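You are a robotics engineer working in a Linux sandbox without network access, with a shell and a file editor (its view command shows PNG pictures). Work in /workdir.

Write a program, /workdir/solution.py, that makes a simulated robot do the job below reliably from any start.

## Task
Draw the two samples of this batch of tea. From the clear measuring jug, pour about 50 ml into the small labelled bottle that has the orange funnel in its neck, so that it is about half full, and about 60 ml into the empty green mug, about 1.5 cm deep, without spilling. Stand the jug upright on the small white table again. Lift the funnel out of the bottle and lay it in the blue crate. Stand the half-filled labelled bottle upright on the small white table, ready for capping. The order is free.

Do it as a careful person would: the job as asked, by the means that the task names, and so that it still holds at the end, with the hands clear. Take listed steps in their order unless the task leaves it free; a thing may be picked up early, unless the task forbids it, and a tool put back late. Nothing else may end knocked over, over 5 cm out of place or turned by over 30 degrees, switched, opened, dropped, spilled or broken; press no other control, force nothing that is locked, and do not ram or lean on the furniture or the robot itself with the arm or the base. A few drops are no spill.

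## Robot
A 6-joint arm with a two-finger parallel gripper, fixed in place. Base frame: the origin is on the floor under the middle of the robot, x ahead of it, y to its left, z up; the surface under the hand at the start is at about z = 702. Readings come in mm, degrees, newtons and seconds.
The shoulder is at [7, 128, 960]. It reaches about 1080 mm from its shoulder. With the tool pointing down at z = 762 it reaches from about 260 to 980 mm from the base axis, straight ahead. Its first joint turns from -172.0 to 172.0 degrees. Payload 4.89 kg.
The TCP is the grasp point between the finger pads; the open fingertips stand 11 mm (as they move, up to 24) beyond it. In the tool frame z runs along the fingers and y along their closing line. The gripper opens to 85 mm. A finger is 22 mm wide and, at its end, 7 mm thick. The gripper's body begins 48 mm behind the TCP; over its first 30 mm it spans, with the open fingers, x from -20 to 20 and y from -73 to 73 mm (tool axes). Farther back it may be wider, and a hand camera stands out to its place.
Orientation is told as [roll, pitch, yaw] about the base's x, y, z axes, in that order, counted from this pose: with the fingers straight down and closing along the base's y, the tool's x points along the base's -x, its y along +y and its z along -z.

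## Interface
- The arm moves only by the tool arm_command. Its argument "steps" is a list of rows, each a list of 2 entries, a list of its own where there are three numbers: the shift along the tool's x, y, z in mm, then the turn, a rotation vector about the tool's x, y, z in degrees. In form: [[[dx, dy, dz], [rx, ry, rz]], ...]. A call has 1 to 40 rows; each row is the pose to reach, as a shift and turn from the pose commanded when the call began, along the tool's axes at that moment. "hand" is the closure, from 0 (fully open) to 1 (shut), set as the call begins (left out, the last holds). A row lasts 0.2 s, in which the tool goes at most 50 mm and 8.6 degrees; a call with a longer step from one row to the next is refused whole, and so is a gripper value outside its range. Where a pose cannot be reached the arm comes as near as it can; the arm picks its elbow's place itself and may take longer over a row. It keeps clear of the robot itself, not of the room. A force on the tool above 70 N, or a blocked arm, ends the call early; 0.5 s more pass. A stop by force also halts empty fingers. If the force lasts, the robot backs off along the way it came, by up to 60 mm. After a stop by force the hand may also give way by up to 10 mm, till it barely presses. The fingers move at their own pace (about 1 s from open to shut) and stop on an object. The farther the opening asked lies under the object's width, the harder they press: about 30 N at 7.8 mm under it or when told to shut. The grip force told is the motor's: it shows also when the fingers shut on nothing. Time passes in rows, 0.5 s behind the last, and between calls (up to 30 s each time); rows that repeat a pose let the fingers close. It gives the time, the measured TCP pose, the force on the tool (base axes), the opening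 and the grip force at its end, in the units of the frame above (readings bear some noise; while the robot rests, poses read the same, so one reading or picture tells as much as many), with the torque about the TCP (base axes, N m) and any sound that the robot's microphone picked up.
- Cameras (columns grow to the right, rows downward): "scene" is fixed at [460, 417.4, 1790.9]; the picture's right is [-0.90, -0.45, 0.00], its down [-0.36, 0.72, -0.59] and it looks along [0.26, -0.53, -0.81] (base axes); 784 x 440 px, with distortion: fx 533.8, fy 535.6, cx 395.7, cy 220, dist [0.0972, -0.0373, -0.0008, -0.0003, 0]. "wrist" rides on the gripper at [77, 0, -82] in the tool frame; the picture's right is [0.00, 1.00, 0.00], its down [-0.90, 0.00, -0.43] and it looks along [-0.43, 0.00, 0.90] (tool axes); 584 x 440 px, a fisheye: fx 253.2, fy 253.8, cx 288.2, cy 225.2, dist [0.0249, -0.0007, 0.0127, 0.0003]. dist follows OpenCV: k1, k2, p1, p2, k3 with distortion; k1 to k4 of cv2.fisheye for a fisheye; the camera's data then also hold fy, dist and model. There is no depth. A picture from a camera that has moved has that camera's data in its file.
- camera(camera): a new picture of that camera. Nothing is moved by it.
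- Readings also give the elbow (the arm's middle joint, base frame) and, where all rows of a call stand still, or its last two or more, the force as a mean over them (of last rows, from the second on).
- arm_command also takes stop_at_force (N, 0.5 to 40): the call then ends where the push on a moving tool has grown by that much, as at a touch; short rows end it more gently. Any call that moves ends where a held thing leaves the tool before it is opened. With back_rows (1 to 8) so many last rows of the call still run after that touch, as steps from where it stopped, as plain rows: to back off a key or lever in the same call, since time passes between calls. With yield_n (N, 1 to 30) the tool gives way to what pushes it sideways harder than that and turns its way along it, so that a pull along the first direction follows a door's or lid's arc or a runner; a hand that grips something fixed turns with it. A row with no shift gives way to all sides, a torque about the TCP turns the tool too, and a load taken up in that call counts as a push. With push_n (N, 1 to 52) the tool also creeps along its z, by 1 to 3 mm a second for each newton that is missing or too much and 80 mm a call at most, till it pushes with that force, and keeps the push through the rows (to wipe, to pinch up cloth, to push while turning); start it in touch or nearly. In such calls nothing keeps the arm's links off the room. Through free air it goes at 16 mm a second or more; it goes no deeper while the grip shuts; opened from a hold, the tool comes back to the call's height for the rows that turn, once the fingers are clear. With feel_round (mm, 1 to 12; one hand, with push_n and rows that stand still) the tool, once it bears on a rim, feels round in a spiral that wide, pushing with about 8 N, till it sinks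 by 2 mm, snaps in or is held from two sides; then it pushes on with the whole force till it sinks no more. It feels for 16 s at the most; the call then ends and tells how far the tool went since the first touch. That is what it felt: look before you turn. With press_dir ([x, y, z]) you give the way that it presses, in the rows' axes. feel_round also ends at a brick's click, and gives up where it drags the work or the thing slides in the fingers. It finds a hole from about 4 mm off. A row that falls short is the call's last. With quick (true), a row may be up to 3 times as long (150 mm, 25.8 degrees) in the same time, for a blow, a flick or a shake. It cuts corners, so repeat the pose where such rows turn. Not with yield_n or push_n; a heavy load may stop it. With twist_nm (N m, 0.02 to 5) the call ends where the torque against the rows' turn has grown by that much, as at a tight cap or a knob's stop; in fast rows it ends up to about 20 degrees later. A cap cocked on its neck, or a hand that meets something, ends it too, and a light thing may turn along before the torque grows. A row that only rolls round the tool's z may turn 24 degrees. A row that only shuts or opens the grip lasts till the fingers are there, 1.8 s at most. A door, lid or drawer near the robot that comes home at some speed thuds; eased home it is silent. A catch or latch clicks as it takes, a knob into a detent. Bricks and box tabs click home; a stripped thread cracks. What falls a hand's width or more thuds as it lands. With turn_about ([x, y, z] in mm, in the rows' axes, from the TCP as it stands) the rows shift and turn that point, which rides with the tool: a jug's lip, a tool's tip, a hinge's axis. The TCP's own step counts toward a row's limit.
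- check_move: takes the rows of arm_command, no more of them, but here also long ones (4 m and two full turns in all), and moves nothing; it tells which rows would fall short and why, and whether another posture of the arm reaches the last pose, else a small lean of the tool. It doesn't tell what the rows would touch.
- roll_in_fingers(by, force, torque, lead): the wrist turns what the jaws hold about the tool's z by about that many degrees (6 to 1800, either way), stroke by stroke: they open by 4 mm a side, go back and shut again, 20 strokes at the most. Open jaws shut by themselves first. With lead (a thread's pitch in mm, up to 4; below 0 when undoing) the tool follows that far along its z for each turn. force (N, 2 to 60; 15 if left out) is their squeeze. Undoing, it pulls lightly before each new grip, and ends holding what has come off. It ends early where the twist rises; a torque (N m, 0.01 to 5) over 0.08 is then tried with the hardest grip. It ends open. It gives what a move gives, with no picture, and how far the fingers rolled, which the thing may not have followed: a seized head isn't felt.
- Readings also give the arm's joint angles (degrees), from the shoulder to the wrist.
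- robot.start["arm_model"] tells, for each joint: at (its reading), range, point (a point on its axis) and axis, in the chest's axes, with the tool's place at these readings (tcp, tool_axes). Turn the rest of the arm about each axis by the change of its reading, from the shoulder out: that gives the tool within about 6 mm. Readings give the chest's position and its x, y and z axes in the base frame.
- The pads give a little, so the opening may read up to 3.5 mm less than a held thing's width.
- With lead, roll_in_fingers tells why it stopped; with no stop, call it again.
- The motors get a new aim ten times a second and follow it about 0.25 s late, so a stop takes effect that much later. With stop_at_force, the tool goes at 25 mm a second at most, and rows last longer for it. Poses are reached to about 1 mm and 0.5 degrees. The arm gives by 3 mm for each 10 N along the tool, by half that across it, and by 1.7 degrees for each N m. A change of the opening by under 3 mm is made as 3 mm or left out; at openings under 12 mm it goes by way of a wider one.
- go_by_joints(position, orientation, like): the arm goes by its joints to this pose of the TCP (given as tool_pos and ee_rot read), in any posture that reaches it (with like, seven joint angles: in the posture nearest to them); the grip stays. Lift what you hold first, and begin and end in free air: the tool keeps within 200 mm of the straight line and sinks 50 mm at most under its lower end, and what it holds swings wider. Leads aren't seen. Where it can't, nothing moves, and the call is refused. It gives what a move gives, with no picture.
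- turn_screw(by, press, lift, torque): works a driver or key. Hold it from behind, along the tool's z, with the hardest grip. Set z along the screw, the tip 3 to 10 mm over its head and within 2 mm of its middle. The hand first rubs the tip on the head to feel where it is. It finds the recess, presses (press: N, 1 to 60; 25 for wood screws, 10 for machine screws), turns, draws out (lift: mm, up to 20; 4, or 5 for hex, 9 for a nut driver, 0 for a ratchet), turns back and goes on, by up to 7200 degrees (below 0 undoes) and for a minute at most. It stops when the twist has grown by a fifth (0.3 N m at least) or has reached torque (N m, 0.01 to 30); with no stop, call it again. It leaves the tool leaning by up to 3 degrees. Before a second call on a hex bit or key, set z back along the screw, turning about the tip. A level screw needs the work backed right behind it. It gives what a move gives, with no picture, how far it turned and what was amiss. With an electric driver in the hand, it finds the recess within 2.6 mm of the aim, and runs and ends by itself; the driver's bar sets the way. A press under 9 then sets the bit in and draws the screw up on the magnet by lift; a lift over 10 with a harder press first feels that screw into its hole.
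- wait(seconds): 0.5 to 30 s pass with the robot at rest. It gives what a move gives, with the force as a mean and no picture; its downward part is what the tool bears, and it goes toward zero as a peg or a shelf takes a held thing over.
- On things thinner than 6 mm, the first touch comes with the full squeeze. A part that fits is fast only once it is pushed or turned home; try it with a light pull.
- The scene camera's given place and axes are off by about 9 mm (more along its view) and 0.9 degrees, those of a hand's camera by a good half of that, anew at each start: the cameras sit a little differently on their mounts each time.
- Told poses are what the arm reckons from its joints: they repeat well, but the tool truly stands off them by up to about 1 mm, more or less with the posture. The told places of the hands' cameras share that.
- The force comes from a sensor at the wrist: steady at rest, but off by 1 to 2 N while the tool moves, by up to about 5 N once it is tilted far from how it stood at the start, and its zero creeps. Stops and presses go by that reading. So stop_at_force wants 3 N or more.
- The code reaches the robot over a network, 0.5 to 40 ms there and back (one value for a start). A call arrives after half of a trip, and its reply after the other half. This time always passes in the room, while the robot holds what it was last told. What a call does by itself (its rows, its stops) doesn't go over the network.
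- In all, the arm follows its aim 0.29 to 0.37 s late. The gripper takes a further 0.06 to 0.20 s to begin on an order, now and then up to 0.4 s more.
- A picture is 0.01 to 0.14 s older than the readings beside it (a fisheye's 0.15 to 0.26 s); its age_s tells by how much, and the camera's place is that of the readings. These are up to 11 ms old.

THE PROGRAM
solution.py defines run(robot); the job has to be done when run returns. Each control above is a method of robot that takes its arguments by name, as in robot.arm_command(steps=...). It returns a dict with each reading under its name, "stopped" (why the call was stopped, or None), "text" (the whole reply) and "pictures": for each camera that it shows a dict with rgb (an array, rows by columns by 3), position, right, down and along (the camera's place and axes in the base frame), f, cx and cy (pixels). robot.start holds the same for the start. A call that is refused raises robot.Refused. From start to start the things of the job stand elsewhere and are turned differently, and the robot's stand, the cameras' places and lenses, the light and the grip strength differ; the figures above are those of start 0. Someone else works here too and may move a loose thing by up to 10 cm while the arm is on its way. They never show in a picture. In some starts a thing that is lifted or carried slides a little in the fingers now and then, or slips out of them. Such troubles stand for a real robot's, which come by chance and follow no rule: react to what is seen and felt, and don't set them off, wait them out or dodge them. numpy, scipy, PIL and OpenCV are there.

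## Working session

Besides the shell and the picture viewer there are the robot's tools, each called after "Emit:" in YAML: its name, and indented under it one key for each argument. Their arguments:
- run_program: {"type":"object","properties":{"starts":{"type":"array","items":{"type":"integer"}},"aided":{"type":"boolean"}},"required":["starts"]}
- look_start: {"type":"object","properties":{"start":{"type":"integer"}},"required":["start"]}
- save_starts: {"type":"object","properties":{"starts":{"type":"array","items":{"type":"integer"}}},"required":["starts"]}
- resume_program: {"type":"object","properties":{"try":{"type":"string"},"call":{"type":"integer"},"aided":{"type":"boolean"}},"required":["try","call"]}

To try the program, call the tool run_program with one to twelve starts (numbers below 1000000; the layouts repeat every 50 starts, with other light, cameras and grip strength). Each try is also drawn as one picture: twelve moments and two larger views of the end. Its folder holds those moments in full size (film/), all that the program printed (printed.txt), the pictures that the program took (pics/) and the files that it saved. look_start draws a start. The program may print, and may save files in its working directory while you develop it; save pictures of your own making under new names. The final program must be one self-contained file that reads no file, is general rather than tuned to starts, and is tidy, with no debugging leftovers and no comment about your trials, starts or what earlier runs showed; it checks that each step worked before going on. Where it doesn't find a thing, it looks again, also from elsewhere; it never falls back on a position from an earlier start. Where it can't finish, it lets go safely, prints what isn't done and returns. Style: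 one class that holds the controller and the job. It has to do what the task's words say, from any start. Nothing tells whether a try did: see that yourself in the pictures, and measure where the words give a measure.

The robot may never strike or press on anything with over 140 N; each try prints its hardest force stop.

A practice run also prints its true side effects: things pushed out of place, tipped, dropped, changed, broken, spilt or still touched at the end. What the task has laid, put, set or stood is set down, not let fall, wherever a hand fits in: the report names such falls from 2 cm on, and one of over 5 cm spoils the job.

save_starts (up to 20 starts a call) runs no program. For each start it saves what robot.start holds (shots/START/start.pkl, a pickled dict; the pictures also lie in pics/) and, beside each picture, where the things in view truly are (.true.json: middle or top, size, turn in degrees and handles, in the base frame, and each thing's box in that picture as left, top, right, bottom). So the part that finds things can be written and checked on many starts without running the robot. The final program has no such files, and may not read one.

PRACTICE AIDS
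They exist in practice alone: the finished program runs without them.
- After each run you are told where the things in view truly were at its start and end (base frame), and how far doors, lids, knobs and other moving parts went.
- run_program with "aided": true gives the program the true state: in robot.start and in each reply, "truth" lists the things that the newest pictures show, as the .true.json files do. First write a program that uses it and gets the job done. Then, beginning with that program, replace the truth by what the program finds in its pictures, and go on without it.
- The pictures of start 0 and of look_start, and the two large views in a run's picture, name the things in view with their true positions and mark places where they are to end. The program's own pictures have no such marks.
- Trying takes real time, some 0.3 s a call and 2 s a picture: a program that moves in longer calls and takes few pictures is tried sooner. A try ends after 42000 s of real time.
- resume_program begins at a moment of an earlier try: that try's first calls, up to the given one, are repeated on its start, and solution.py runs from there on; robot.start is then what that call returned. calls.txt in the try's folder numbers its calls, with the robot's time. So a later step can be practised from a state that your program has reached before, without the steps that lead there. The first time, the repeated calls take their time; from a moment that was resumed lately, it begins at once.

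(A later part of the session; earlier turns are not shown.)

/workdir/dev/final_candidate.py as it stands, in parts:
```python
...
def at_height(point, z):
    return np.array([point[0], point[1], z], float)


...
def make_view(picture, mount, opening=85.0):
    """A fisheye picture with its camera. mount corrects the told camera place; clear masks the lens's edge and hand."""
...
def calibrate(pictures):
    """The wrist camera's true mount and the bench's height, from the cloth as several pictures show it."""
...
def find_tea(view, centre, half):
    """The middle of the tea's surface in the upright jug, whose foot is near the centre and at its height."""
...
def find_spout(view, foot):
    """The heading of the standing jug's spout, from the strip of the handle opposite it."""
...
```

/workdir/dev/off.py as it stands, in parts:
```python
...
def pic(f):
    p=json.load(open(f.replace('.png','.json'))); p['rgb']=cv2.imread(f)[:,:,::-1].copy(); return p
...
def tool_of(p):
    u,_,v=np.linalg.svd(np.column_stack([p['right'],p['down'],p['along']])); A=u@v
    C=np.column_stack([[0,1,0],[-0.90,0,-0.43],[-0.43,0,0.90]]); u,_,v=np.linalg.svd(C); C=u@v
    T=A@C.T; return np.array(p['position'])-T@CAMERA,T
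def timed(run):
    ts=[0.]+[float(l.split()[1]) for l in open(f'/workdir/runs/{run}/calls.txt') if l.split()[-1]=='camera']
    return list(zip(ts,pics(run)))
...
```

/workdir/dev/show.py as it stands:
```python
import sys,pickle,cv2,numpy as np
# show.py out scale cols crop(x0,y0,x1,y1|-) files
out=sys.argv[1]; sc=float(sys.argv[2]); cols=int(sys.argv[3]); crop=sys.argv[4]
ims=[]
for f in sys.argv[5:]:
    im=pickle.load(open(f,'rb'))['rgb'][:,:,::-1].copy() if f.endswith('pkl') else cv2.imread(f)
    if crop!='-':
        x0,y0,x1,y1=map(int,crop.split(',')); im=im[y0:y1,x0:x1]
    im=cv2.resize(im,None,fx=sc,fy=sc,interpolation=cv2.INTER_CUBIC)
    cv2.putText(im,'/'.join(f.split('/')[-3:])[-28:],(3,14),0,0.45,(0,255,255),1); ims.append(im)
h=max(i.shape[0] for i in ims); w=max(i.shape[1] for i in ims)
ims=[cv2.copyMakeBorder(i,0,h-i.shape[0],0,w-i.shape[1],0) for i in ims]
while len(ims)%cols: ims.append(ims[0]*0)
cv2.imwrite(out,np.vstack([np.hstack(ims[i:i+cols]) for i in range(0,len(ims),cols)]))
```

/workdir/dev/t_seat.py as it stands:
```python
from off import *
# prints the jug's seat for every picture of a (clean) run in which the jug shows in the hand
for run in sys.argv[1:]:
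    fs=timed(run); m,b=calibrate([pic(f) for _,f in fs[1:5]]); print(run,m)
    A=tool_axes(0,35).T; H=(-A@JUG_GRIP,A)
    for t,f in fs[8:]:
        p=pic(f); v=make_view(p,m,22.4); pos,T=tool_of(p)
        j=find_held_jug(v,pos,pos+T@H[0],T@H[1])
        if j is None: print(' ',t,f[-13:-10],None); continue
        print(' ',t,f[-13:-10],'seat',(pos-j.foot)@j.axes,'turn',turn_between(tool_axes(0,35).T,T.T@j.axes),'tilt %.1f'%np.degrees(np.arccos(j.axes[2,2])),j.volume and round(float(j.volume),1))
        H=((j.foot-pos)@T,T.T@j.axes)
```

Emit:
run_program:
  starts: [11002,11108,11217,11319,11424,11528,11633,11738,11842,11944,12011,12149]
  aided: false

```text
start 11002: the program ran to its end; ended at 229 s after 139 calls; force stops 0; side effects: none; picture: runs/051_start11002/film.png
truly, at the start (base frame, mm): measuring jug middle [907.0, 131.0, 1009.0], turned 10.0 degrees; labelled sample bottle middle [570.0, -50.0, 756.0], turned -90.0 degrees; tasting mug middle [306.0, 158.0, 749.0], turned 54.0 degrees; white lap table top [965.0, -50.0, 949.0], turned -90.0 degrees; small orange funnel middle [570.0, -50.0, 815.0], turned -90.0 degrees; crate top [368.0, -170.0, 714.0], turned 70.0 degrees; open tea bottle middle [890.0, -55.0, 1003.0], turned 50.0 degrees; open tea bottle middle [892.0, 45.0, 1003.0], turned -20.0 degrees
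truly, at the end (base frame, mm): measuring jug middle [908.0, 131.0, 1009.0], turned 11.0 degrees; labelled sample bottle middle [866.0, -241.0, 1003.0], turned -134.0 degrees; tasting mug middle [306.0, 158.0, 749.0], turned 54.0 degrees; white lap table top [965.0, -50.0, 949.0], turned -90.0 degrees; small orange funnel middle [331.0, -141.0, 735.0], turned -129.0 degrees; white screw cap middle [927.0, -209.0, 956.0], turned -30.0 degrees; white screw cap middle [927.0, -170.0, 956.0], turned 120.0 degrees; open tea bottle middle [890.0, -55.0, 1003.0], turned 50.0 degrees; white screw cap middle [942.0, -136.0, 956.0], turned -90.0 degrees; white screw cap middle [1025.0, -157.0, 1053.0], turned 145.0 degrees; white screw cap middle [1038.0, -210.0, 1053.0], turned -168.0 degrees; white screw cap middle [1024.0, -112.0, 1053.0], turned 98.0 degrees; open tea bottle middle [892.0, 45.0, 1003.0], turned -20.0 degrees; small tea bottle middle [1025.0, -157.0, 1003.0], turned 145.0 degrees; small tea bottle middle [1038.0, -210.0, 1003.0], turned -168.0 degrees; white lap table middle [956.0, -51.0, 932.0], turned -90.0 degrees
truly, parts that move: phone side button slides from 0 (shut) to 1 (open) mm: -0 at the start, -0 to -0 on the way, -0 at the end; right table leg turns from 0 (shut) to 99 (open) degrees: -0 at the start, -0 to -0 on the way, -0 at the end
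Poured 58 ml into the mug.
Poured 55 ml into the funnel.
The job is done.

start 11108: the program ran to its end; ended at 227 s after 141 calls; force stops 0; side effects: none; picture: runs/051_start11108/film.png
truly, at the start (base frame, mm): measuring jug middle [957.0, 81.0, 1009.0], turned 10.0 degrees; labelled sample bottle middle [620.0, -100.0, 756.0], turned -90.0 degrees; tasting mug middle [727.0, 109.0, 749.0], turned -169.0 degrees; white lap table top [1015.0, -100.0, 949.0], turned -90.0 degrees; small orange funnel middle [620.0, -100.0, 815.0], turned -90.0 degrees; crate top [358.0, -302.0, 714.0], turned -53.0 degrees
truly, at the end (base frame, mm): measuring jug middle [958.0, 78.0, 1009.0], turned 14.0 degrees; labelled sample bottle middle [915.0, -290.0, 1003.0], turned -134.0 degrees; tasting mug middle [727.0, 109.0, 749.0], turned -169.0 degrees; white lap table top [1015.0, -100.0, 949.0], turned -90.0 degrees; small orange funnel middle [337.0, -335.0, 735.0], turned -14.0 degrees; crate top [358.0, -302.0, 714.0], turned -53.0 degrees; white screw cap middle [977.0, -259.0, 956.0], turned -30.0 degrees; white screw cap middle [977.0, -220.0, 956.0], turned 120.0 degrees; open tea bottle middle [940.0, -105.0, 1003.0], turned 50.0 degrees; white screw cap middle [992.0, -186.0, 956.0], turned -90.0 degrees; white screw cap middle [1075.0, -207.0, 1053.0], turned 145.0 degrees; white screw cap middle [1088.0, -260.0, 1053.0], turned -168.0 degrees; white screw cap middle [1074.0, -162.0, 1053.0], turned 98.0 degrees; open tea bottle middle [942.0, -5.0, 1003.0], turned -20.0 degrees; small tea bottle middle [1075.0, -207.0, 1003.0], turned 145.0 degrees; small tea bottle middle [1088.0, -260.0, 1003.0], turned -168.0 degrees
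truly, parts that move: left table leg turns from 0 (shut) to 99 (open) degrees: -0 at the start, -0 to -0 on the way, -0 at the end; phone side button slides from 0 (shut) to 1 (open) mm: -0 at the start, -0 to -0 on the way, -0 at the end
Poured 62 ml into the mug.
Poured 54 ml into the funnel.
The job is done.

start 11217: the program ran to its end; ended at 285 s after 179 calls; force stops 0; side effects: none; picture: runs/051_start11217/film.png
truly, at the start (base frame, mm): measuring jug middle [874.0, 146.0, 1009.0], turned 179.0 degrees; labelled sample bottle middle [570.0, -50.0, 756.0], turned -90.0 degrees; tasting mug middle [342.0, -18.0, 749.0], turned -108.0 degrees; white lap table top [965.0, -50.0, 949.0], turned -90.0 degrees; small orange funnel middle [570.0, -50.0, 815.0], turned -90.0 degrees; crate top [515.0, -359.0, 714.0], turned 7.0 degrees
truly, at the end (base frame, mm): measuring jug middle [867.0, 142.0, 1009.0], turned 21.0 degrees; labelled sample bottle middle [865.0, -240.0, 1003.0], turned -135.0 degrees; tasting mug middle [342.0, -18.0, 749.0], turned -108.0 degrees; white lap table top [965.0, -50.0, 949.0], turned -90.0 degrees; small orange funnel middle [485.0, -327.0, 735.0], turned -134.0 degrees; crate top [515.0, -359.0, 714.0], turned 7.0 degrees; white screw cap middle [927.0, -209.0, 956.0], turned -30.0 degrees; white screw cap middle [927.0, -170.0, 956.0], turned 120.0 degrees; open tea bottle middle [890.0, -55.0, 1003.0], turned 50.0 degrees; white screw cap middle [942.0, -136.0, 956.0], turned -90.0 degrees; white screw cap middle [1025.0, -157.0, 1053.0], turned 145.0 degrees; white screw cap middle [1038.0, -210.0, 1053.0], turned -168.0 degrees; white screw cap middle [1024.0, -112.0, 1053.0],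 turned 98.0 degrees; open tea bottle middle [892.0, 45.0, 1003.0], turned -20.0 degrees; small tea bottle middle [1025.0, -157.0, 1003.0], turned 145.0 degrees; small tea bottle middle [1038.0, -210.0, 1003.0], turned -168.0 degrees
truly, parts that move: right table leg turns from 0 (shut) to 99 (open) degrees: -0 at the start, -0 to -0 on the way, -0 at the end
Poured 63 ml into the mug.
Poured 53 ml into the funnel.
The job is done.

start 11319: the program ran to its end; ended at 234 s after 140 calls; force stops 0; side effects: none; picture: runs/051_start11319/film.png
truly, at the start (base frame, mm): measuring jug middle [907.0, 131.0, 1009.0], turned 10.0 degrees; labelled sample bottle middle [570.0, -50.0, 756.0], turned -90.0 degrees; tasting mug middle [327.0, 112.0, 749.0], turned -50.0 degrees; white lap table top [965.0, -50.0, 949.0], turned -90.0 degrees; small orange funnel middle [570.0, -50.0, 815.0], turned -90.0 degrees; crate top [362.0, -390.0, 714.0], turned -74.0 degrees
truly, at the end (base frame, mm): measuring jug middle [909.0, 131.0, 1009.0], turned 9.0 degrees; labelled sample bottle middle [864.0, -235.0, 1003.0], turned -136.0 degrees; tasting mug middle [327.0, 112.0, 749.0], turned -50.0 degrees; white lap table top [965.0, -50.0, 949.0], turned -90.0 degrees; small orange funnel middle [329.0, -421.0, 735.0], turned -39.0 degrees; white screw cap middle [927.0, -209.0, 956.0], turned -30.0 degrees; open tea bottle middle [890.0, -55.0, 1003.0], turned 50.0 degrees; white screw cap middle [927.0, -170.0, 956.0], turned 120.0 degrees; white screw cap middle [942.0, -136.0, 956.0], turned -90.0 degrees; white screw cap middle [1025.0, -157.0, 1053.0], turned 145.0 degrees; white screw cap middle [1038.0, -210.0, 1053.0], turned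 -168.0 degrees; white screw cap middle [1024.0, -112.0, 1053.0], turned 98.0 degrees; open tea bottle middle [892.0, 45.0, 1003.0], turned -20.0 degrees; small tea bottle middle [1025.0, -157.0, 1003.0], turned 145.0 degrees; white lap table middle [956.0, -51.0, 932.0], turned -90.0 degrees; small tea bottle middle [1038.0, -210.0, 1003.0], turned -168.0 degrees
truly, parts that move: right table leg turns from 0 (shut) to 99 (open) degrees: -0 at the start, -0 to -0 on the way, -0 at the end
Poured 60 ml into the mug.
Poured 53 ml into the funnel.
The job is done.

start 11424: the program ran to its end; ended at 220 s after 139 calls; force stops 0; side effects: none; picture: runs/051_start11424/film.png
truly, at the start (base frame, mm): measuring jug middle [907.0, 131.0, 1009.0], turned 10.0 degrees; labelled sample bottle middle [570.0, -50.0, 756.0], turned -90.0 degrees; tasting mug middle [616.0, 79.0, 749.0], turned 134.0 degrees; white lap table top [965.0, -50.0, 949.0], turned -90.0 degrees; small orange funnel middle [570.0, -50.0, 815.0], turned -90.0 degrees; crate top [403.0, -271.0, 714.0], turned -62.0 degrees; open tea bottle middle [892.0, 45.0, 1003.0], turned -20.0 degrees; open tea bottle middle [890.0, -55.0, 1003.0], turned 50.0 degrees
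truly, at the end (base frame, mm): measuring jug middle [909.0, 132.0, 1009.0], turned 9.0 degrees; labelled sample bottle middle [863.0, -235.0, 1003.0], turned -136.0 degrees; tasting mug middle [616.0, 79.0, 749.0], turned 134.0 degrees; white lap table top [965.0, -50.0, 949.0], turned -90.0 degrees; small orange funnel middle [373.0, -303.0, 735.0], turned -23.0 degrees; crate top [403.0, -271.0, 714.0], turned -62.0 degrees; white screw cap middle [927.0, -209.0, 956.0], turned -30.0 degrees; open tea bottle middle [890.0, -55.0, 1003.0], turned 50.0 degrees; white screw cap middle [927.0, -170.0, 956.0], turned 120.0 degrees; white screw cap middle [942.0, -136.0, 956.0], turned -90.0 degrees; white screw cap middle [1025.0, -157.0, 1053.0], turned 145.0 degrees; white screw cap middle [1038.0, -210.0, 1053.0], turned -168.0 degrees; white screw cap middle [1024.0, -112.0, 1053.0], turned 98.0 degrees; open tea bottle middle [892.0, 45.0, 1003.0], turned -20.0 degrees; small tea bottle middle [1025.0, -157.0, 1003.0], turned 145.0 degrees; white lap table middle [956.0, -51.0, 932.0], turned -90.0 degrees
truly, parts that move: right table leg turns from 0 (shut) to 99 (open) degrees: -0 at the start, -0 to -0 on the way, -0 at the end
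Poured 57 ml into the mug.
Poured 53 ml into the funnel.
The job is done.

start 11528: the program ran to its end; ended at 236 s after 143 calls; force stops 0; side effects: none; picture: runs/051_start11528/film.png
truly, at the start (base frame, mm): measuring jug middle [907.0, 131.0, 1009.0], turned 10.0 degrees; labelled sample bottle middle [570.0, -50.0, 756.0], turned -90.0 degrees; tasting mug middle [550.0, 170.0, 749.0], turned -149.0 degrees; white lap table top [965.0, -50.0, 949.0], turned -90.0 degrees; small orange funnel middle [570.0, -50.0, 815.0], turned -90.0 degrees; crate top [598.0, -301.0, 714.0], turned 44.0 degrees
truly, at the end (base frame, mm): measuring jug middle [909.0, 131.0, 1009.0], turned 11.0 degrees; labelled sample bottle middle [864.0, -235.0, 1003.0], turned -136.0 degrees; tasting mug middle [550.0, 170.0, 749.0], turned -149.0 degrees; white lap table top [965.0, -50.0, 949.0], turned -90.0 degrees; small orange funnel middle [629.0, -316.0, 735.0], turned 81.0 degrees; white screw cap middle [927.0, -209.0, 956.0], turned -30.0 degrees; open tea bottle middle [890.0, -55.0, 1003.0], turned 50.0 degrees; white screw cap middle [927.0, -170.0, 956.0], turned 120.0 degrees; white screw cap middle [942.0, -136.0, 956.0], turned -90.0 degrees; white screw cap middle [1025.0, -157.0, 1053.0], turned 145.0 degrees; white screw cap middle [1038.0, -210.0, 1053.0], turned -168.0 degrees; white screw cap middle [1024.0, -112.0, 1053.0], turned 98.0 degrees; open tea bottle middle [892.0, 45.0, 1003.0], turned -20.0 degrees; small tea bottle middle [1025.0, -157.0, 1003.0], turned 145.0 degrees; white lap table middle [956.0, -51.0, 932.0], turned -90.0 degrees; small tea bottle middle [1038.0, -210.0, 1003.0], turned -168.0 degrees
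truly, parts that move: right table leg turns from 0 (shut) to 99 (open) degrees: -0 at the start, -0 to -0 on the way, -0 at the end
Poured 63 ml into the mug.
Poured 54 ml into the funnel.
The job is done.

start 11633: the program ran to its end; ended at 424 s after 278 calls; force stops 0; side effects: none; picture: runs/051_start11633/film.png
truly, at the start (base frame, mm): measuring jug middle [907.0, 131.0, 1009.0], turned 10.0 degrees; labelled sample bottle middle [570.0, -50.0, 756.0], turned -90.0 degrees; tasting mug middle [282.0, 93.0, 749.0], turned 159.0 degrees; white lap table top [965.0, -50.0, 949.0], turned -90.0 degrees; small orange funnel middle [570.0, -50.0, 815.0], turned -90.0 degrees; crate top [365.0, -384.0, 714.0], turned -96.0 degrees
truly, at the end (base frame, mm): measuring jug middle [898.0, 137.0, 1009.0], turned 21.0 degrees; labelled sample bottle middle [865.0, -239.0, 1003.0], turned -136.0 degrees; tasting mug middle [282.0, 93.0, 749.0], turned 159.0 degrees; white lap table top [965.0, -50.0, 949.0], turned -90.0 degrees; small orange funnel middle [332.0, -358.0, 735.0], turned -117.0 degrees; crate top [365.0, -384.0, 714.0], turned -96.0 degrees; white screw cap middle [927.0, -209.0, 956.0], turned -30.0 degrees; white screw cap middle [927.0, -170.0, 956.0], turned 120.0 degrees; open tea bottle middle [890.0, -55.0, 1003.0], turned 50.0 degrees; white screw cap middle [942.0, -136.0, 956.0], turned -90.0 degrees; white screw cap middle [1025.0, -157.0, 1053.0], turned 145.0 degrees; white screw cap middle [1038.0, -210.0, 1053.0], turned -168.0 degrees; white screw cap middle [1024.0, -112.0, 1053.0], turned 98.0 degrees; small tea bottle middle [1025.0, -157.0, 1003.0], turned 145.0 degrees; open tea bottle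 middle [894.0, 44.0, 1003.0], turned -28.0 degrees; small tea bottle middle [1038.0, -210.0, 1003.0], turned -168.0 degrees
truly, parts that move: right table leg turns from 0 (shut) to 99 (open) degrees: -0 at the start, -0 to -0 on the way, -0 at the end
Poured 62 ml into the mug.
Poured 53 ml into the funnel.
The job is done.

start 11738: the program ran to its end; ended at 220 s after 139 calls; force stops 0; side effects: none; picture: runs/051_start11738/film.png
truly, at the start (base frame, mm): measuring jug middle [907.0, 131.0, 1009.0], turned 10.0 degrees; labelled sample bottle middle [570.0, -50.0, 756.0], turned -90.0 degrees; tasting mug middle [703.0, 144.0, 749.0], turned 112.0 degrees; white lap table top [965.0, -50.0, 949.0], turned -90.0 degrees; small orange funnel middle [570.0, -50.0, 815.0], turned -90.0 degrees; crate top [528.0, -395.0, 714.0], turned -112.0 degrees
truly, at the end (base frame, mm): measuring jug middle [908.0, 131.0, 1009.0], turned 11.0 degrees; labelled sample bottle middle [863.0, -235.0, 1003.0], turned -136.0 degrees; tasting mug middle [703.0, 144.0, 749.0], turned 112.0 degrees; white lap table top [965.0, -50.0, 949.0], turned -90.0 degrees; small orange funnel middle [493.0, -366.0, 735.0], turned -130.0 degrees; crate top [528.0, -395.0, 714.0], turned -112.0 degrees; white screw cap middle [927.0, -209.0, 956.0], turned -30.0 degrees; open tea bottle middle [890.0, -55.0, 1003.0], turned 50.0 degrees; white screw cap middle [927.0, -170.0, 956.0], turned 120.0 degrees; white screw cap middle [942.0, -136.0, 956.0], turned -90.0 degrees; white screw cap middle [1025.0, -157.0, 1053.0], turned 145.0 degrees; white screw cap middle [1038.0, -210.0, 1053.0], turned -168.0 degrees; white screw cap middle [1024.0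, -112.0, 1053.0], turned 98.0 degrees; open tea bottle middle [892.0, 45.0, 1003.0], turned -20.0 degrees; small tea bottle middle [1025.0, -157.0, 1003.0], turned 145.0 degrees; white lap table middle [956.0, -51.0, 932.0], turned -90.0 degrees
truly, parts that move: left table leg turns from 0 (shut) to 99 (open) degrees: -0 at the start, -0 to -0 on the way, -0 at the end; right table leg turns from 0 (shut) to 99 (open) degrees: -0 at the start, -0 to -0 on the way, -0 at the end
Poured 62 ml into the mug.
Poured 54 ml into the funnel.
The job is done.

start 11842: the program ran to its end; ended at 320 s after 195 calls; force stops 0; side effects: none; picture: runs/051_start11842/film.png
truly, at the start (base frame, mm): measuring jug middle [937.0, 137.0, 1009.0], turned 177.0 degrees; labelled sample bottle middle [620.0, -50.0, 756.0], turned -90.0 degrees; tasting mug middle [678.0, 197.0, 749.0], turned -9.0 degrees; white lap table top [1015.0, -50.0, 949.0], turned -90.0 degrees; small orange funnel middle [620.0, -50.0, 815.0], turned -90.0 degrees; crate top [552.0, -353.0, 714.0], turned -22.0 degrees
truly, at the end (base frame, mm): measuring jug middle [918.0, 136.0, 1009.0], turned 17.0 degrees; labelled sample bottle middle [914.0, -236.0, 1003.0], turned -136.0 degrees; tasting mug middle [678.0, 197.0, 749.0], turned -9.0 degrees; white lap table top [1015.0, -50.0, 949.0], turned -90.0 degrees; small orange funnel middle [521.0, -388.0, 735.0], turned -40.0 degrees; crate top [552.0, -353.0, 714.0], turned -22.0 degrees; white screw cap middle [977.0, -209.0, 956.0], turned -30.0 degrees; white screw cap middle [977.0, -170.0, 956.0], turned 120.0 degrees; open tea bottle middle [940.0, -55.0, 1003.0], turned 50.0 degrees; white screw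 cap middle [992.0, -136.0, 956.0], turned -90.0 degrees; white screw cap middle [1075.0, -157.0, 1053.0], turned 145.0 degrees; white screw cap middle [1088.0, -210.0, 1053.0], turned -168.0 degrees; white screw cap middle [1074.0, -112.0, 1053.0], turned 98.0 degrees; open tea bottle middle [942.0, 45.0, 1003.0], turned -20.0 degrees; small tea bottle middle [1075.0, -157.0, 1003.0], turned 145.0 degrees; small tea bottle middle [1088.0, -210.0, 1003.0], turned -168.0 degrees
truly, parts that move: left table leg turns from 0 (shut) to 99 (open) degrees: -0 at the start, -0 to -0 on the way, -0 at the end; phone side button slides from 0 (shut) to 1 (open) mm: -0 at the start, -0 to -0 on the way, -0 at the end; right table leg turns from 0 (shut) to 99 (open) degrees: -0 at the start, -0 to -0 on the way, -0 at the end
Poured 64 ml into the mug.
Poured 49 ml into the funnel.
The job is done.

start 11944: the program ran to its end; ended at 230 s after 143 calls; force stops 0; side effects: none; picture: runs/051_start11944/film.png
truly, at the start (base frame, mm): measuring jug middle [907.0, 181.0, 1009.0], turned 10.0 degrees; labelled sample bottle middle [570.0, 0.0, 756.0], turned -90.0 degrees; tasting mug middle [529.0, 156.0, 749.0], turned -120.0 degrees; white lap table top [965.0, 0.0, 949.0], turned -90.0 degrees; small orange funnel middle [570.0, 0.0, 815.0], turned -90.0 degrees; crate top [498.0, -292.0, 714.0], turned 120.0 degrees
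truly, at the end (base frame, mm): measuring jug middle [909.0, 180.0, 1009.0], turned 11.0 degrees; labelled sample bottle middle [866.0, -190.0, 1003.0], turned -138.0 degrees; tasting mug middle [529.0, 156.0, 749.0], turned -120.0 degrees; white lap table top [965.0, 0.0, 949.0], turned -90.0 degrees; small orange funnel middle [526.0, -256.0, 735.0], turned 160.0 degrees; crate top [498.0, -292.0, 714.0], turned 120.0 degrees; white screw cap middle [927.0, -159.0, 956.0], turned -30.0 degrees; white screw cap middle [927.0, -120.0, 956.0], turned 120.0 degrees; open tea bottle middle [890.0, -5.0, 1003.0], turned 50.0 degrees; white screw cap middle [942.0, -86.0, 956.0], turned -90.0 degrees; white screw cap middle [1025.0, -107.0, 1053.0], turned 145.0 degrees; white screw cap middle [1038.0, -160.0, 1053.0], turned -168.0 degrees; white screw cap middle [1024.0, -62.0, 1053.0], turned 98.0 degrees; small tea bottle middle [1025.0, -107.0, 1003.0], turned 145.0 degrees; open tea bottle middle [892.0, 95.0, 1003.0], turned -20.0 degrees; small tea bottle middle [1038.0, -160.0, 1003.0], turned -168.0 degrees
truly, parts that move: right table leg turns from 0 (shut) to 99 (open) degrees: -0 at the start, -0 to -0 on the way, -0 at the end
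Poured 61 ml into the mug.
Poured 54 ml into the funnel.
The job is done.

start 12011: the program ran to its end; ended at 241 s after 146 calls; force stops 0; side effects: none; picture: runs/051_start12011/film.png
truly, at the start (base frame, mm): measuring jug middle [907.0, 181.0, 1009.0], turned 10.0 degrees; labelled sample bottle middle [570.0, 0.0, 756.0], turned -90.0 degrees; tasting mug middle [594.0, 233.0, 749.0], turned 81.0 degrees; white lap table top [965.0, 0.0, 949.0], turned -90.0 degrees; small orange funnel middle [570.0, 0.0, 815.0], turned -90.0 degrees; crate top [601.0, -214.0, 714.0], turned -98.0 degrees; open tea bottle middle [890.0, -5.0, 1003.0], turned 50.0 degrees; open tea bottle middle [892.0, 95.0, 1003.0], turned -20.0 degrees; white screw cap middle [927.0, -120.0, 956.0], turned 120.0 degrees; white screw cap middle [942.0, -86.0, 956.0], turned -90.0 degrees; white screw cap middle [927.0, -159.0, 956.0], turned -30.0 degrees; white lap table middle [956.0, -1.0, 932.0], turned -90.0 degrees; open tea bottle middle [974.0, 92.0, 1003.0], turned -90.0 degrees; white screw cap middle [1024.0, -62.0, 1053.0], turned 98.0 degrees; white screw cap middle [1025.0, -19.0, 1053.0], turned 51.0 degrees; white screw cap middle [1025.0, -107.0, 1053.0], turned 145.0 degrees
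truly, at the end (base frame, mm): measuring jug middle [909.0, 181.0, 1009.0], turned 10.0 degrees; labelled sample bottle middle [863.0, -184.0, 1003.0], turned -168.0 degrees; tasting mug middle [594.0, 233.0, 749.0], turned 81.0 degrees; white lap table top [965.0, 0.0, 949.0], turned -90.0 degrees; small orange funnel middle [633.0, -244.0, 735.0], turned 43.0 degrees; crate top [601.0, -214.0, 714.0], turned -98.0 degrees; white screw cap middle [927.0, -159.0, 956.0], turned -30.0 degrees; white screw cap middle [927.0, -120.0, 956.0], turned 120.0 degrees; open tea bottle middle [890.0, -5.0, 1003.0], turned 50.0 degrees; white screw cap middle [942.0, -86.0, 956.0], turned -90.0 degrees; white screw cap middle [1025.0, -107.0, 1053.0], turned 145.0 degrees; white screw cap middle [1038.0, -160.0, 1053.0], turned -168.0 degrees; white screw cap middle [1024.0, -62.0, 1053.0], turned 98.0 degrees; open tea bottle middle [892.0, 95.0, 1003.0], turned -20.0 degrees; small tea bottle middle [1025.0, -107.0, 1003.0], turned 145.0 degrees; small tea bottle middle [1038.0, -160.0, 1003.0], turned -168.0 degrees
truly, parts that move: phone side button slides from 0 (shut) to 1 (open) mm: -0 at the start, -0 to -0 on the way, -0 at the end; left table leg turns from 0 (shut) to 99 (open) degrees: -0 at the start, -0 to -0 on the way, -0 at the end; right table leg turns from 0 (shut) to 99 (open) degrees: -0 at the start, -0 to -0 on the way, -0 at the end
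Poured 65 ml into the mug.
Poured 56 ml into the funnel.
The job is done.

start 12149: the program ran to its end; ended at 247 s after 157 calls; force stops 0; side effects: none; picture: runs/051_start12149/film.png
truly, at the start (base frame, mm): measuring jug middle [907.0, 131.0, 1009.0], turned 10.0 degrees; labelled sample bottle middle [570.0, -50.0, 756.0], turned -90.0 degrees; tasting mug middle [336.0, 167.0, 749.0], turned 109.0 degrees; white lap table top [965.0, -50.0, 949.0], turned -90.0 degrees; small orange funnel middle [570.0, -50.0, 815.0], turned -90.0 degrees; crate top [589.0, -384.0, 714.0], turned -102.0 degrees
truly, at the end (base frame, mm): measuring jug middle [907.0, 132.0, 1009.0], turned 8.0 degrees; labelled sample bottle middle [866.0, -243.0, 1003.0], turned -136.0 degrees; tasting mug middle [336.0, 167.0, 749.0], turned 109.0 degrees; white lap table top [965.0, -50.0, 949.0], turned -90.0 degrees; small orange funnel middle [624.0, -412.0, 735.0], turned 60.0 degrees; crate top [589.0, -384.0, 714.0], turned -102.0 degrees; white screw cap middle [927.0, -209.0, 956.0], turned -30.0 degrees; white screw cap middle [927.0, -170.0, 956.0], turned 120.0 degrees; open tea bottle middle [890.0, -55.0, 1003.0], turned 50.0 degrees; white screw cap middle [942.0, -136.0, 956.0], turned -90.0 degrees; white screw cap middle [1025.0, -157.0, 1053.0], turned 145.0 degrees; white screw cap middle [1038.0, -210.0, 1053.0], turned -168.0 degrees; white screw cap middle [1024.0, -112.0, 1053.0], turned 98.0 degrees; small tea bottle middle [1025.0, -157.0, 1003.0], turned 145.0 degrees; open tea bottle middle [892.0, 45.0, 1003.0], turned -20.0 degrees; small tea bottle middle [1038.0, -210.0, 1003.0], turned -168.0 degrees
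truly, parts that move: right table leg turns from 0 (shut) to 99 (open) degrees: -0 at the start, -0 to -0 on the way, -0 at the end; left table leg turns from 0 (shut) to 99 (open) degrees: -0 at the start, -0 to -0 on the way, -0 at the end
Poured 90 ml into the mug.
Poured 47 ml into the funnel.
Not done: keep to the measure for the mug.
```

```bash
cd /workdir; cd dev && timeout 550 python3 t_seat.py 051_start12149 051_start11633 2>&1 | grep -v None$ | head -70; sed -n 40,62p ../runs/051_start12149/calls.txt | tr '\n' ';'
```

```text
051_start12149 [ 0.1  0.9  5.3 -0.3  0.3  0. ]
  38.9 037 seat [-64.3   0.7  93.7] turn [0.  0.5 0. ] tilt 0.7 372.2
  43.5 041 seat [-64.2   0.7  94.9] turn [ 0.2 -0.5  0. ] tilt 0.9 371.5
  49.6 046 seat [-64.3   0.8  95.1] turn [ 0.2 -0.6 -0. ] tilt 0.2 367.7
  54.4 052 seat [-64.3   0.7  94.9] turn [ 0.1 -0.5 -0. ] tilt 0.3 368.1
  59.8 058 seat [-64.3   0.7  94.7] turn [ 0.2 -0.3  0. ] tilt 0.2 367.9
  64.6 062 seat [-64.3   0.8  94.9] turn [ 0.2 -0.5  0. ] tilt 0.0 368.3
  72.0 069 seat [-65.3   0.7  96.8] turn [-0.1  4.1  0. ] tilt 37.2 351.1
  73.3 071 seat [-65.4   0.7  96.8] turn [-0.   4.1  0. ] tilt 33.2 354.4
  87.3 081 seat [-67.1   0.7  98.9] turn [ 0.1  7.6 -0. ] tilt 3.6 278.5
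  94.1 086 seat [-67.4   0.6  98.3] turn [0.1 8.1 0. ] tilt 0.2 279.0
  102.3 091 seat [-67.9   0.7  97.4] turn [-0.4  8.8  0. ] tilt 0.9 278.6
  115.9 097 seat [-67.8   0.7  98. ] turn [ 0.1  8.5 -0. ] tilt 41.1 260.6
  131.1 108 seat [-67.9   0.7  98. ] turn [ 0.1  8.5 -0. ] tilt 0.2 231.3
  135.6 112 seat [-67.7   0.7  98. ] turn [0.  8.6 0. ] tilt 0.1 234.1
051_start11633 [ 7.4  0.5 -3.1 -0.9 -0.6  0.2]
  246.2 203 seat [-65.2   0.7  95.7] turn [-0.4  0.5 -0. ] tilt 0.5 371.3
  250.8 206 seat [-65.    0.8  96.4] turn [-0.1 -0.1 -0. ] tilt 0.2 370.8
  256.9 211 seat [-65.1   0.8  96.7] turn [ 0.1 -0.3 -0. ] tilt 0.5 369.4
  262.5 215 seat [-65.1   0.8  96.5] turn [ 0.1 -0.2 -0. ] tilt 0.1 370.5
  270.9 221 seat [-65.    0.7  96.9] turn [-0.1 -0.4 -0. ] tilt 32.4 356.3
  272.3 223 seat [-65.    0.7  96.7] turn [-0.1 -0.3 -0. ] tilt 32.5 349.6
  286.2 231 seat [-65.1   0.7  96.8] turn [-0.2 -0.3 -0. ] tilt 0.4 308.2
  292.6 235 seat [-65.1   0.8  97.2] turn [ 0.  -0.6 -0. ] tilt 0.3 307.1
  305.0 241 seat [-64.9   0.7  97. ] turn [ 0.2 -0.5 -0. ] tilt 39.1 293.7
  306.4 243 seat [-64.9   0.7  97.1] turn [ 0.1 -0.6 -0. ] tilt 39.2 294.6
  319.9 251 seat [-64.8   0.7  97.1] turn [ 0.1 -0.7 -0. ] tilt 0.3 254.0
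  325.0 254 seat [-64.7   0.7  97.1] turn [ 0.1 -0.6 -0. ] tilt 0.2 255.3
40 50.1 s check_move;41 52.6 s arm_command;42 54.3 s wait;43 54.4 s camera;44 54.9 s check_move;45 54.9 s check_move;46 58.1 s arm_command;47 59.8 s wait;48 59.8 s camera;49 60.3 s check_move;50 62.9 s arm_command;51 64.6 s wait;52 64.6 s camera;53 65.1 s check_move;54 67.3 s arm_command;55 70.8 s arm_command;56 72.0 s wait;57 72.0 s camera;58 73.3 s arm_command;59 73.3 s camera;60 77.0 s arm_command;61 78.5 s wait;62 82.1 s arm_command;
```

View /workdir/runs/051_start11633/film.png

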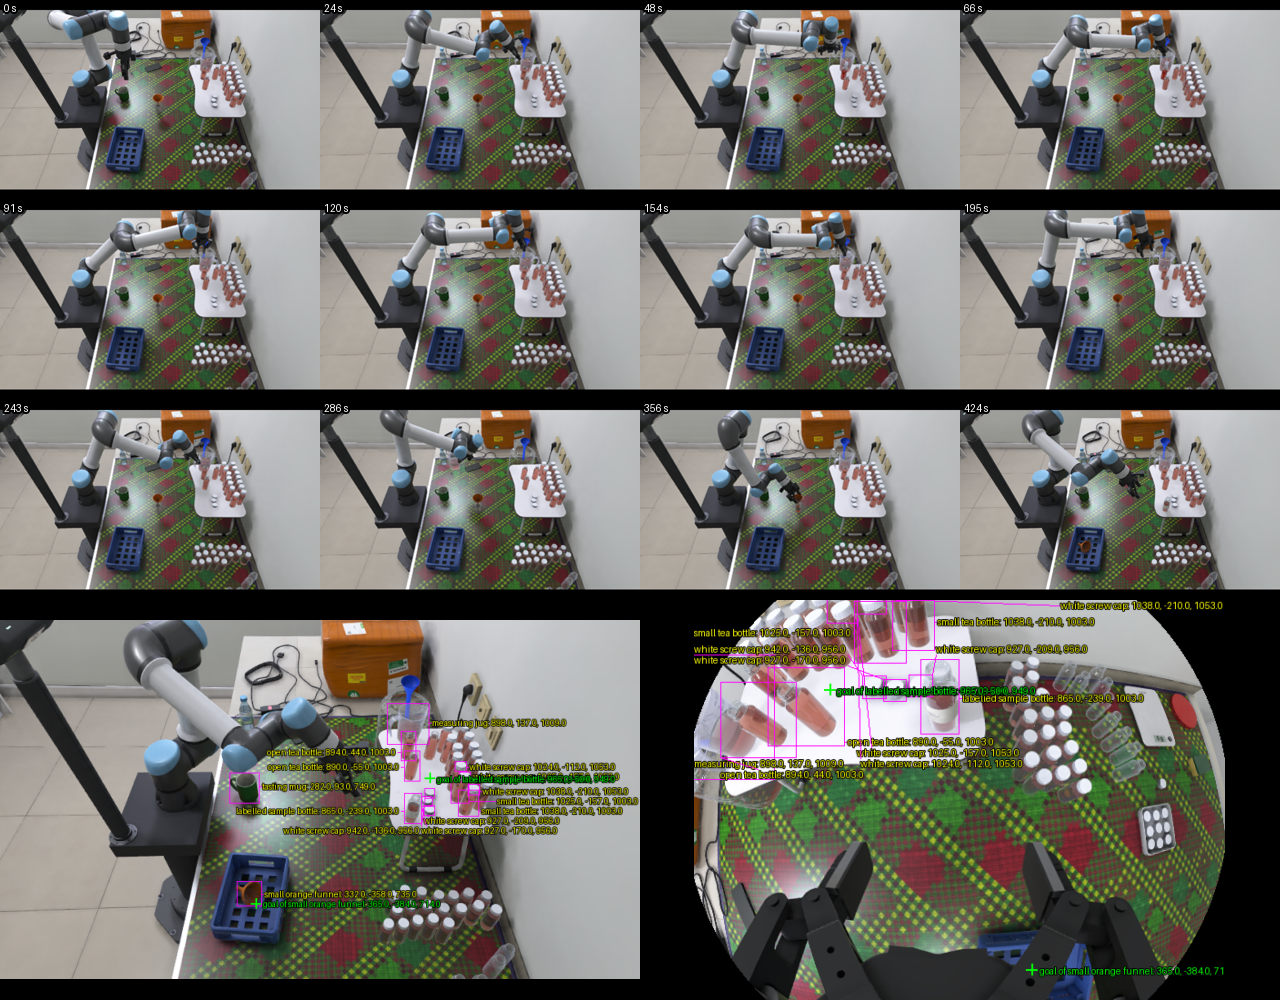

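```bash
cd /workdir/dev && cat > t_spout.py <<'E'
from off import *
import subprocess
run=sys.argv[1]; fs=timed(run); m,b=calibrate([pic(f) for _,f in fs[1:5]]); out=[]
for t,f in fs[5:]:
    if t>float(sys.argv[2]): break
    p=pic(f); v=make_view(p,m); pos,T=tool_of(p)
    tea=find_tea(v,np.array([900,130,949.]),120)
    h=None if tea is None else find_spout(v,at_height(tea,949))
    print(t,f[-13:-10],v.origin,tea,h)
    if 1200<v.origin[2]<1245: out.append(f)
subprocess.run(['python3','show.py','/tmp/a.png','0.8','3','-']+out[:9])
E
python3 t_spout.py 051_start11633 245
```

```text
19.4 017 [ 721.9  -47.3 1332.9] None None
22.4 020 [ 835.    75.6 1296.5] [ 921.6  134.1 1027.5] None
24.8 024 [ 851.2  105.7 1222.3] [ 922.1  134.8 1026.5] 10.11248824464069
26.8 027 [ 850.3  107.3 1235.9] [ 921.7  134.5 1027.2] 253.2163756850641
30.9 033 [ 917.   191.8 1221.8] [ 922.3  135.1 1027.3] None
52.7 046 [ 851.7  106.6 1296.4] [ 918.7  138.4 1027.9] 78.84110900824771
55.1 050 [ 847.3  110.5 1222.1] [ 918.6  137.9 1027.1] None
57.1 053 [ 846.6  109.5 1236.5] [ 918.7  138.1 1027.1] 250.92019715706266
61.1 059 [ 916.9  196.1 1221.4] [ 919.4  139.1 1027.4] None
83.1 072 [ 848.7  110.  1297.1] [ 916.3  139.8 1027.8] 129.62509815700636
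85.6 076 [ 845.8  111.  1221.7] [ 916.2  139.4 1027. ] 130.3663473307251
92.0 086 [ 865.5  216.4 1203.5] [ 916.4  141.1 1027.2] 140.2273468787626
113.7 099 [ 845.   112.1 1296.8] [ 916.1  138.2 1027.8] 175.2757513609091
116.1 102 [ 845.1  110.1 1221.9] [ 915.9  137.8 1027.1] 176.04627497711857
120.6 110 [ 925.9  193.5 1221.4] [ 916.7  138.6 1027.4] 171.27889361725138
142.3 122 [ 845.1  109.2 1296.8] [ 914.6  141.  1027.8] None
144.7 125 [ 844.2  113.4 1221.8] [ 914.2  140.8 1027. ] 233.2095590911647
149.2 131 [ 927.2  196.1 1220.4] [ 915.1  141.7 1027.2] 243.01113206652468
171.1 143 [ 843.   113.3 1296.8] [ 912.3  144.  1028. ] 316.24550567395215
173.4 147 [ 840.9  116.4 1222.1] [ 912.1  144.2 1027. ] 318.18973244791505
200.5 164 [ 840.6  114.8 1297. ] [ 911.4  140.8 1027.9] 345.75443656993247
202.9 167 [ 840.5  112.6 1221.9] [ 911.2  140.6 1027.1] 345.8113817814196
207.3 173 [ 907.   199.1 1220.4] [ 911.6  141.8 1027.2] None
227.9 184 [ 840.5  112.6 1297.4] [ 910.4  143.9 1027.6] 21.035405625325907
230.3 188 [ 839.6  115.  1221.1] [ 910.4  143.9 1026.9] None
232.3 191 [ 838.8  116.  1237.7] [ 910.3  143.6 1027.4] 21.317548784043094
234.9 195 [ 825.3  102.7 1213.4] [ 910.2  143.7 1026.8] 21.19920802083603
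```

View /tmp/a.png

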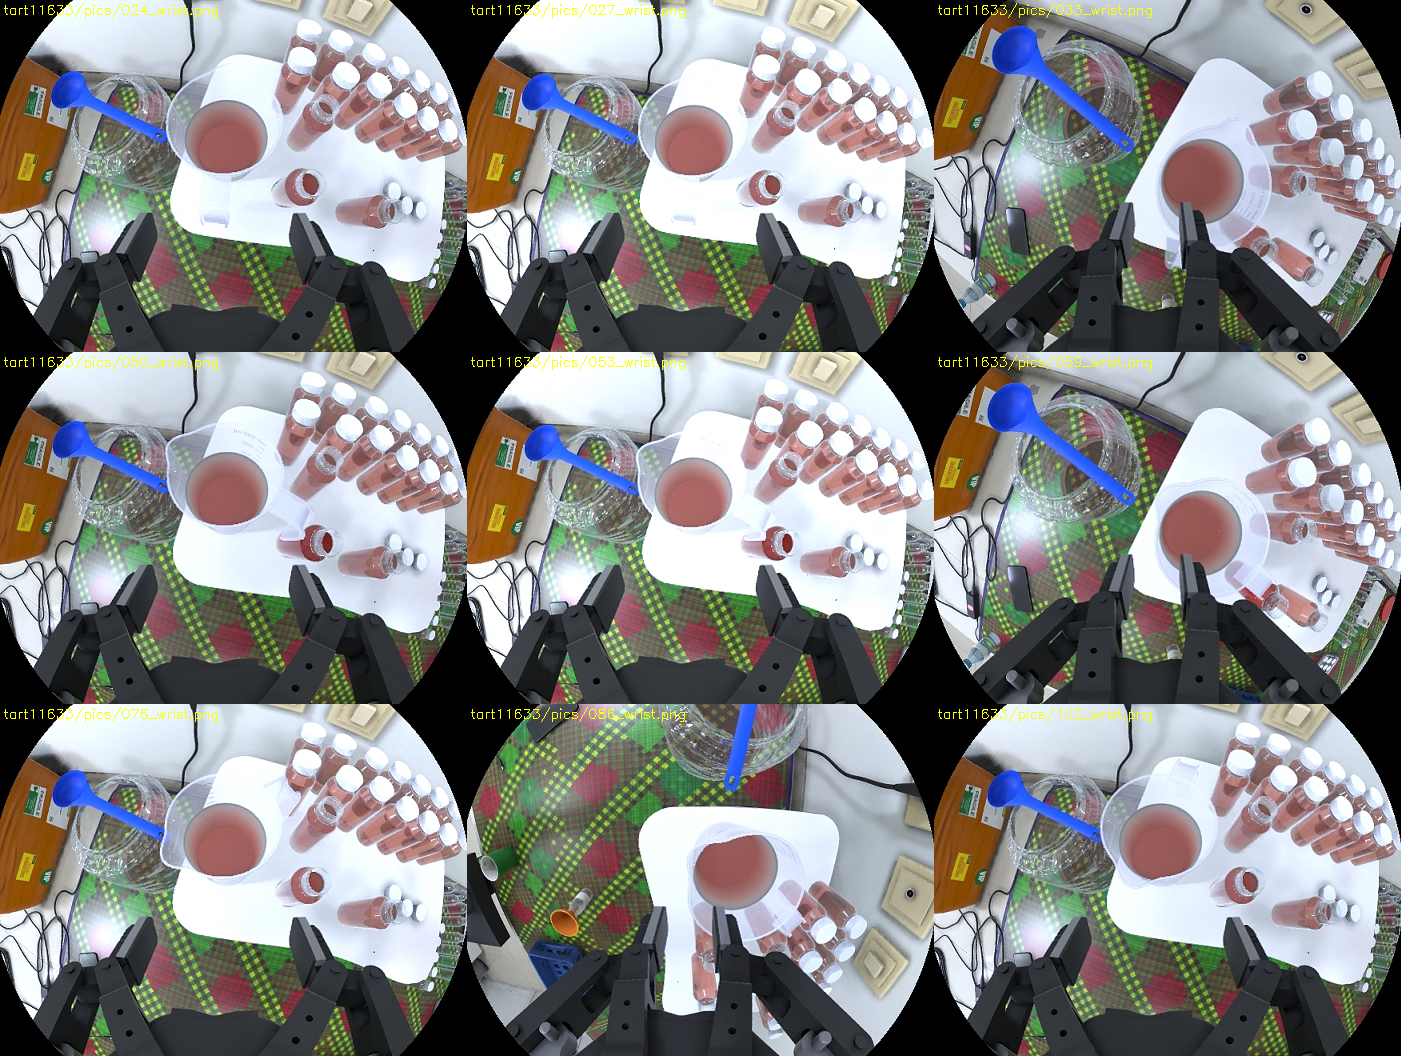

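```bash
cd /workdir/dev && nproc && cat > mk_spout.py <<'E'
from off import *
import os
from multiprocessing import Pool
def one(run):
    try:
        fs=timed(run)
        if len(fs)<10 or fs[1][0]>3: return None
        m,b=calibrate([pic(f) for _,f in fs[1:5]]); out=[]; foot=None
        for t,f in fs[5:]:
            p=pic(f); v=make_view(p,m); pos,T=tool_of(p)
            if t>260 or (v.origin[0]<700 and t>20): break
            if v.origin[0]<740: continue
            tea=find_tea(v,np.array([v.origin[0]+60,v.origin[1]+30,949.]),150)
            if tea is not None: out.append((t,f,m,at_height(tea,949),v.origin,np.degrees(np.arcsin(T[2,0]))))
        return run,out
    except Exception as e: return None
runs=[os.path.basename(r) for r in sorted(glob.glob('/workdir/runs/*')) if os.path.isdir(r+'/pics')]
with Pool(int(sys.argv[1])) as p: d=dict(x for x in p.map(one,runs) if x)
pickle.dump(d,open('spout.pkl','wb')); print(len(d),sum(map(len,d.values())))
E
OMP_NUM_THREADS=1 OPENBLAS_NUM_THREADS=1 timeout 570 python3 mk_spout.py 4
```

```text
2
74 414
```

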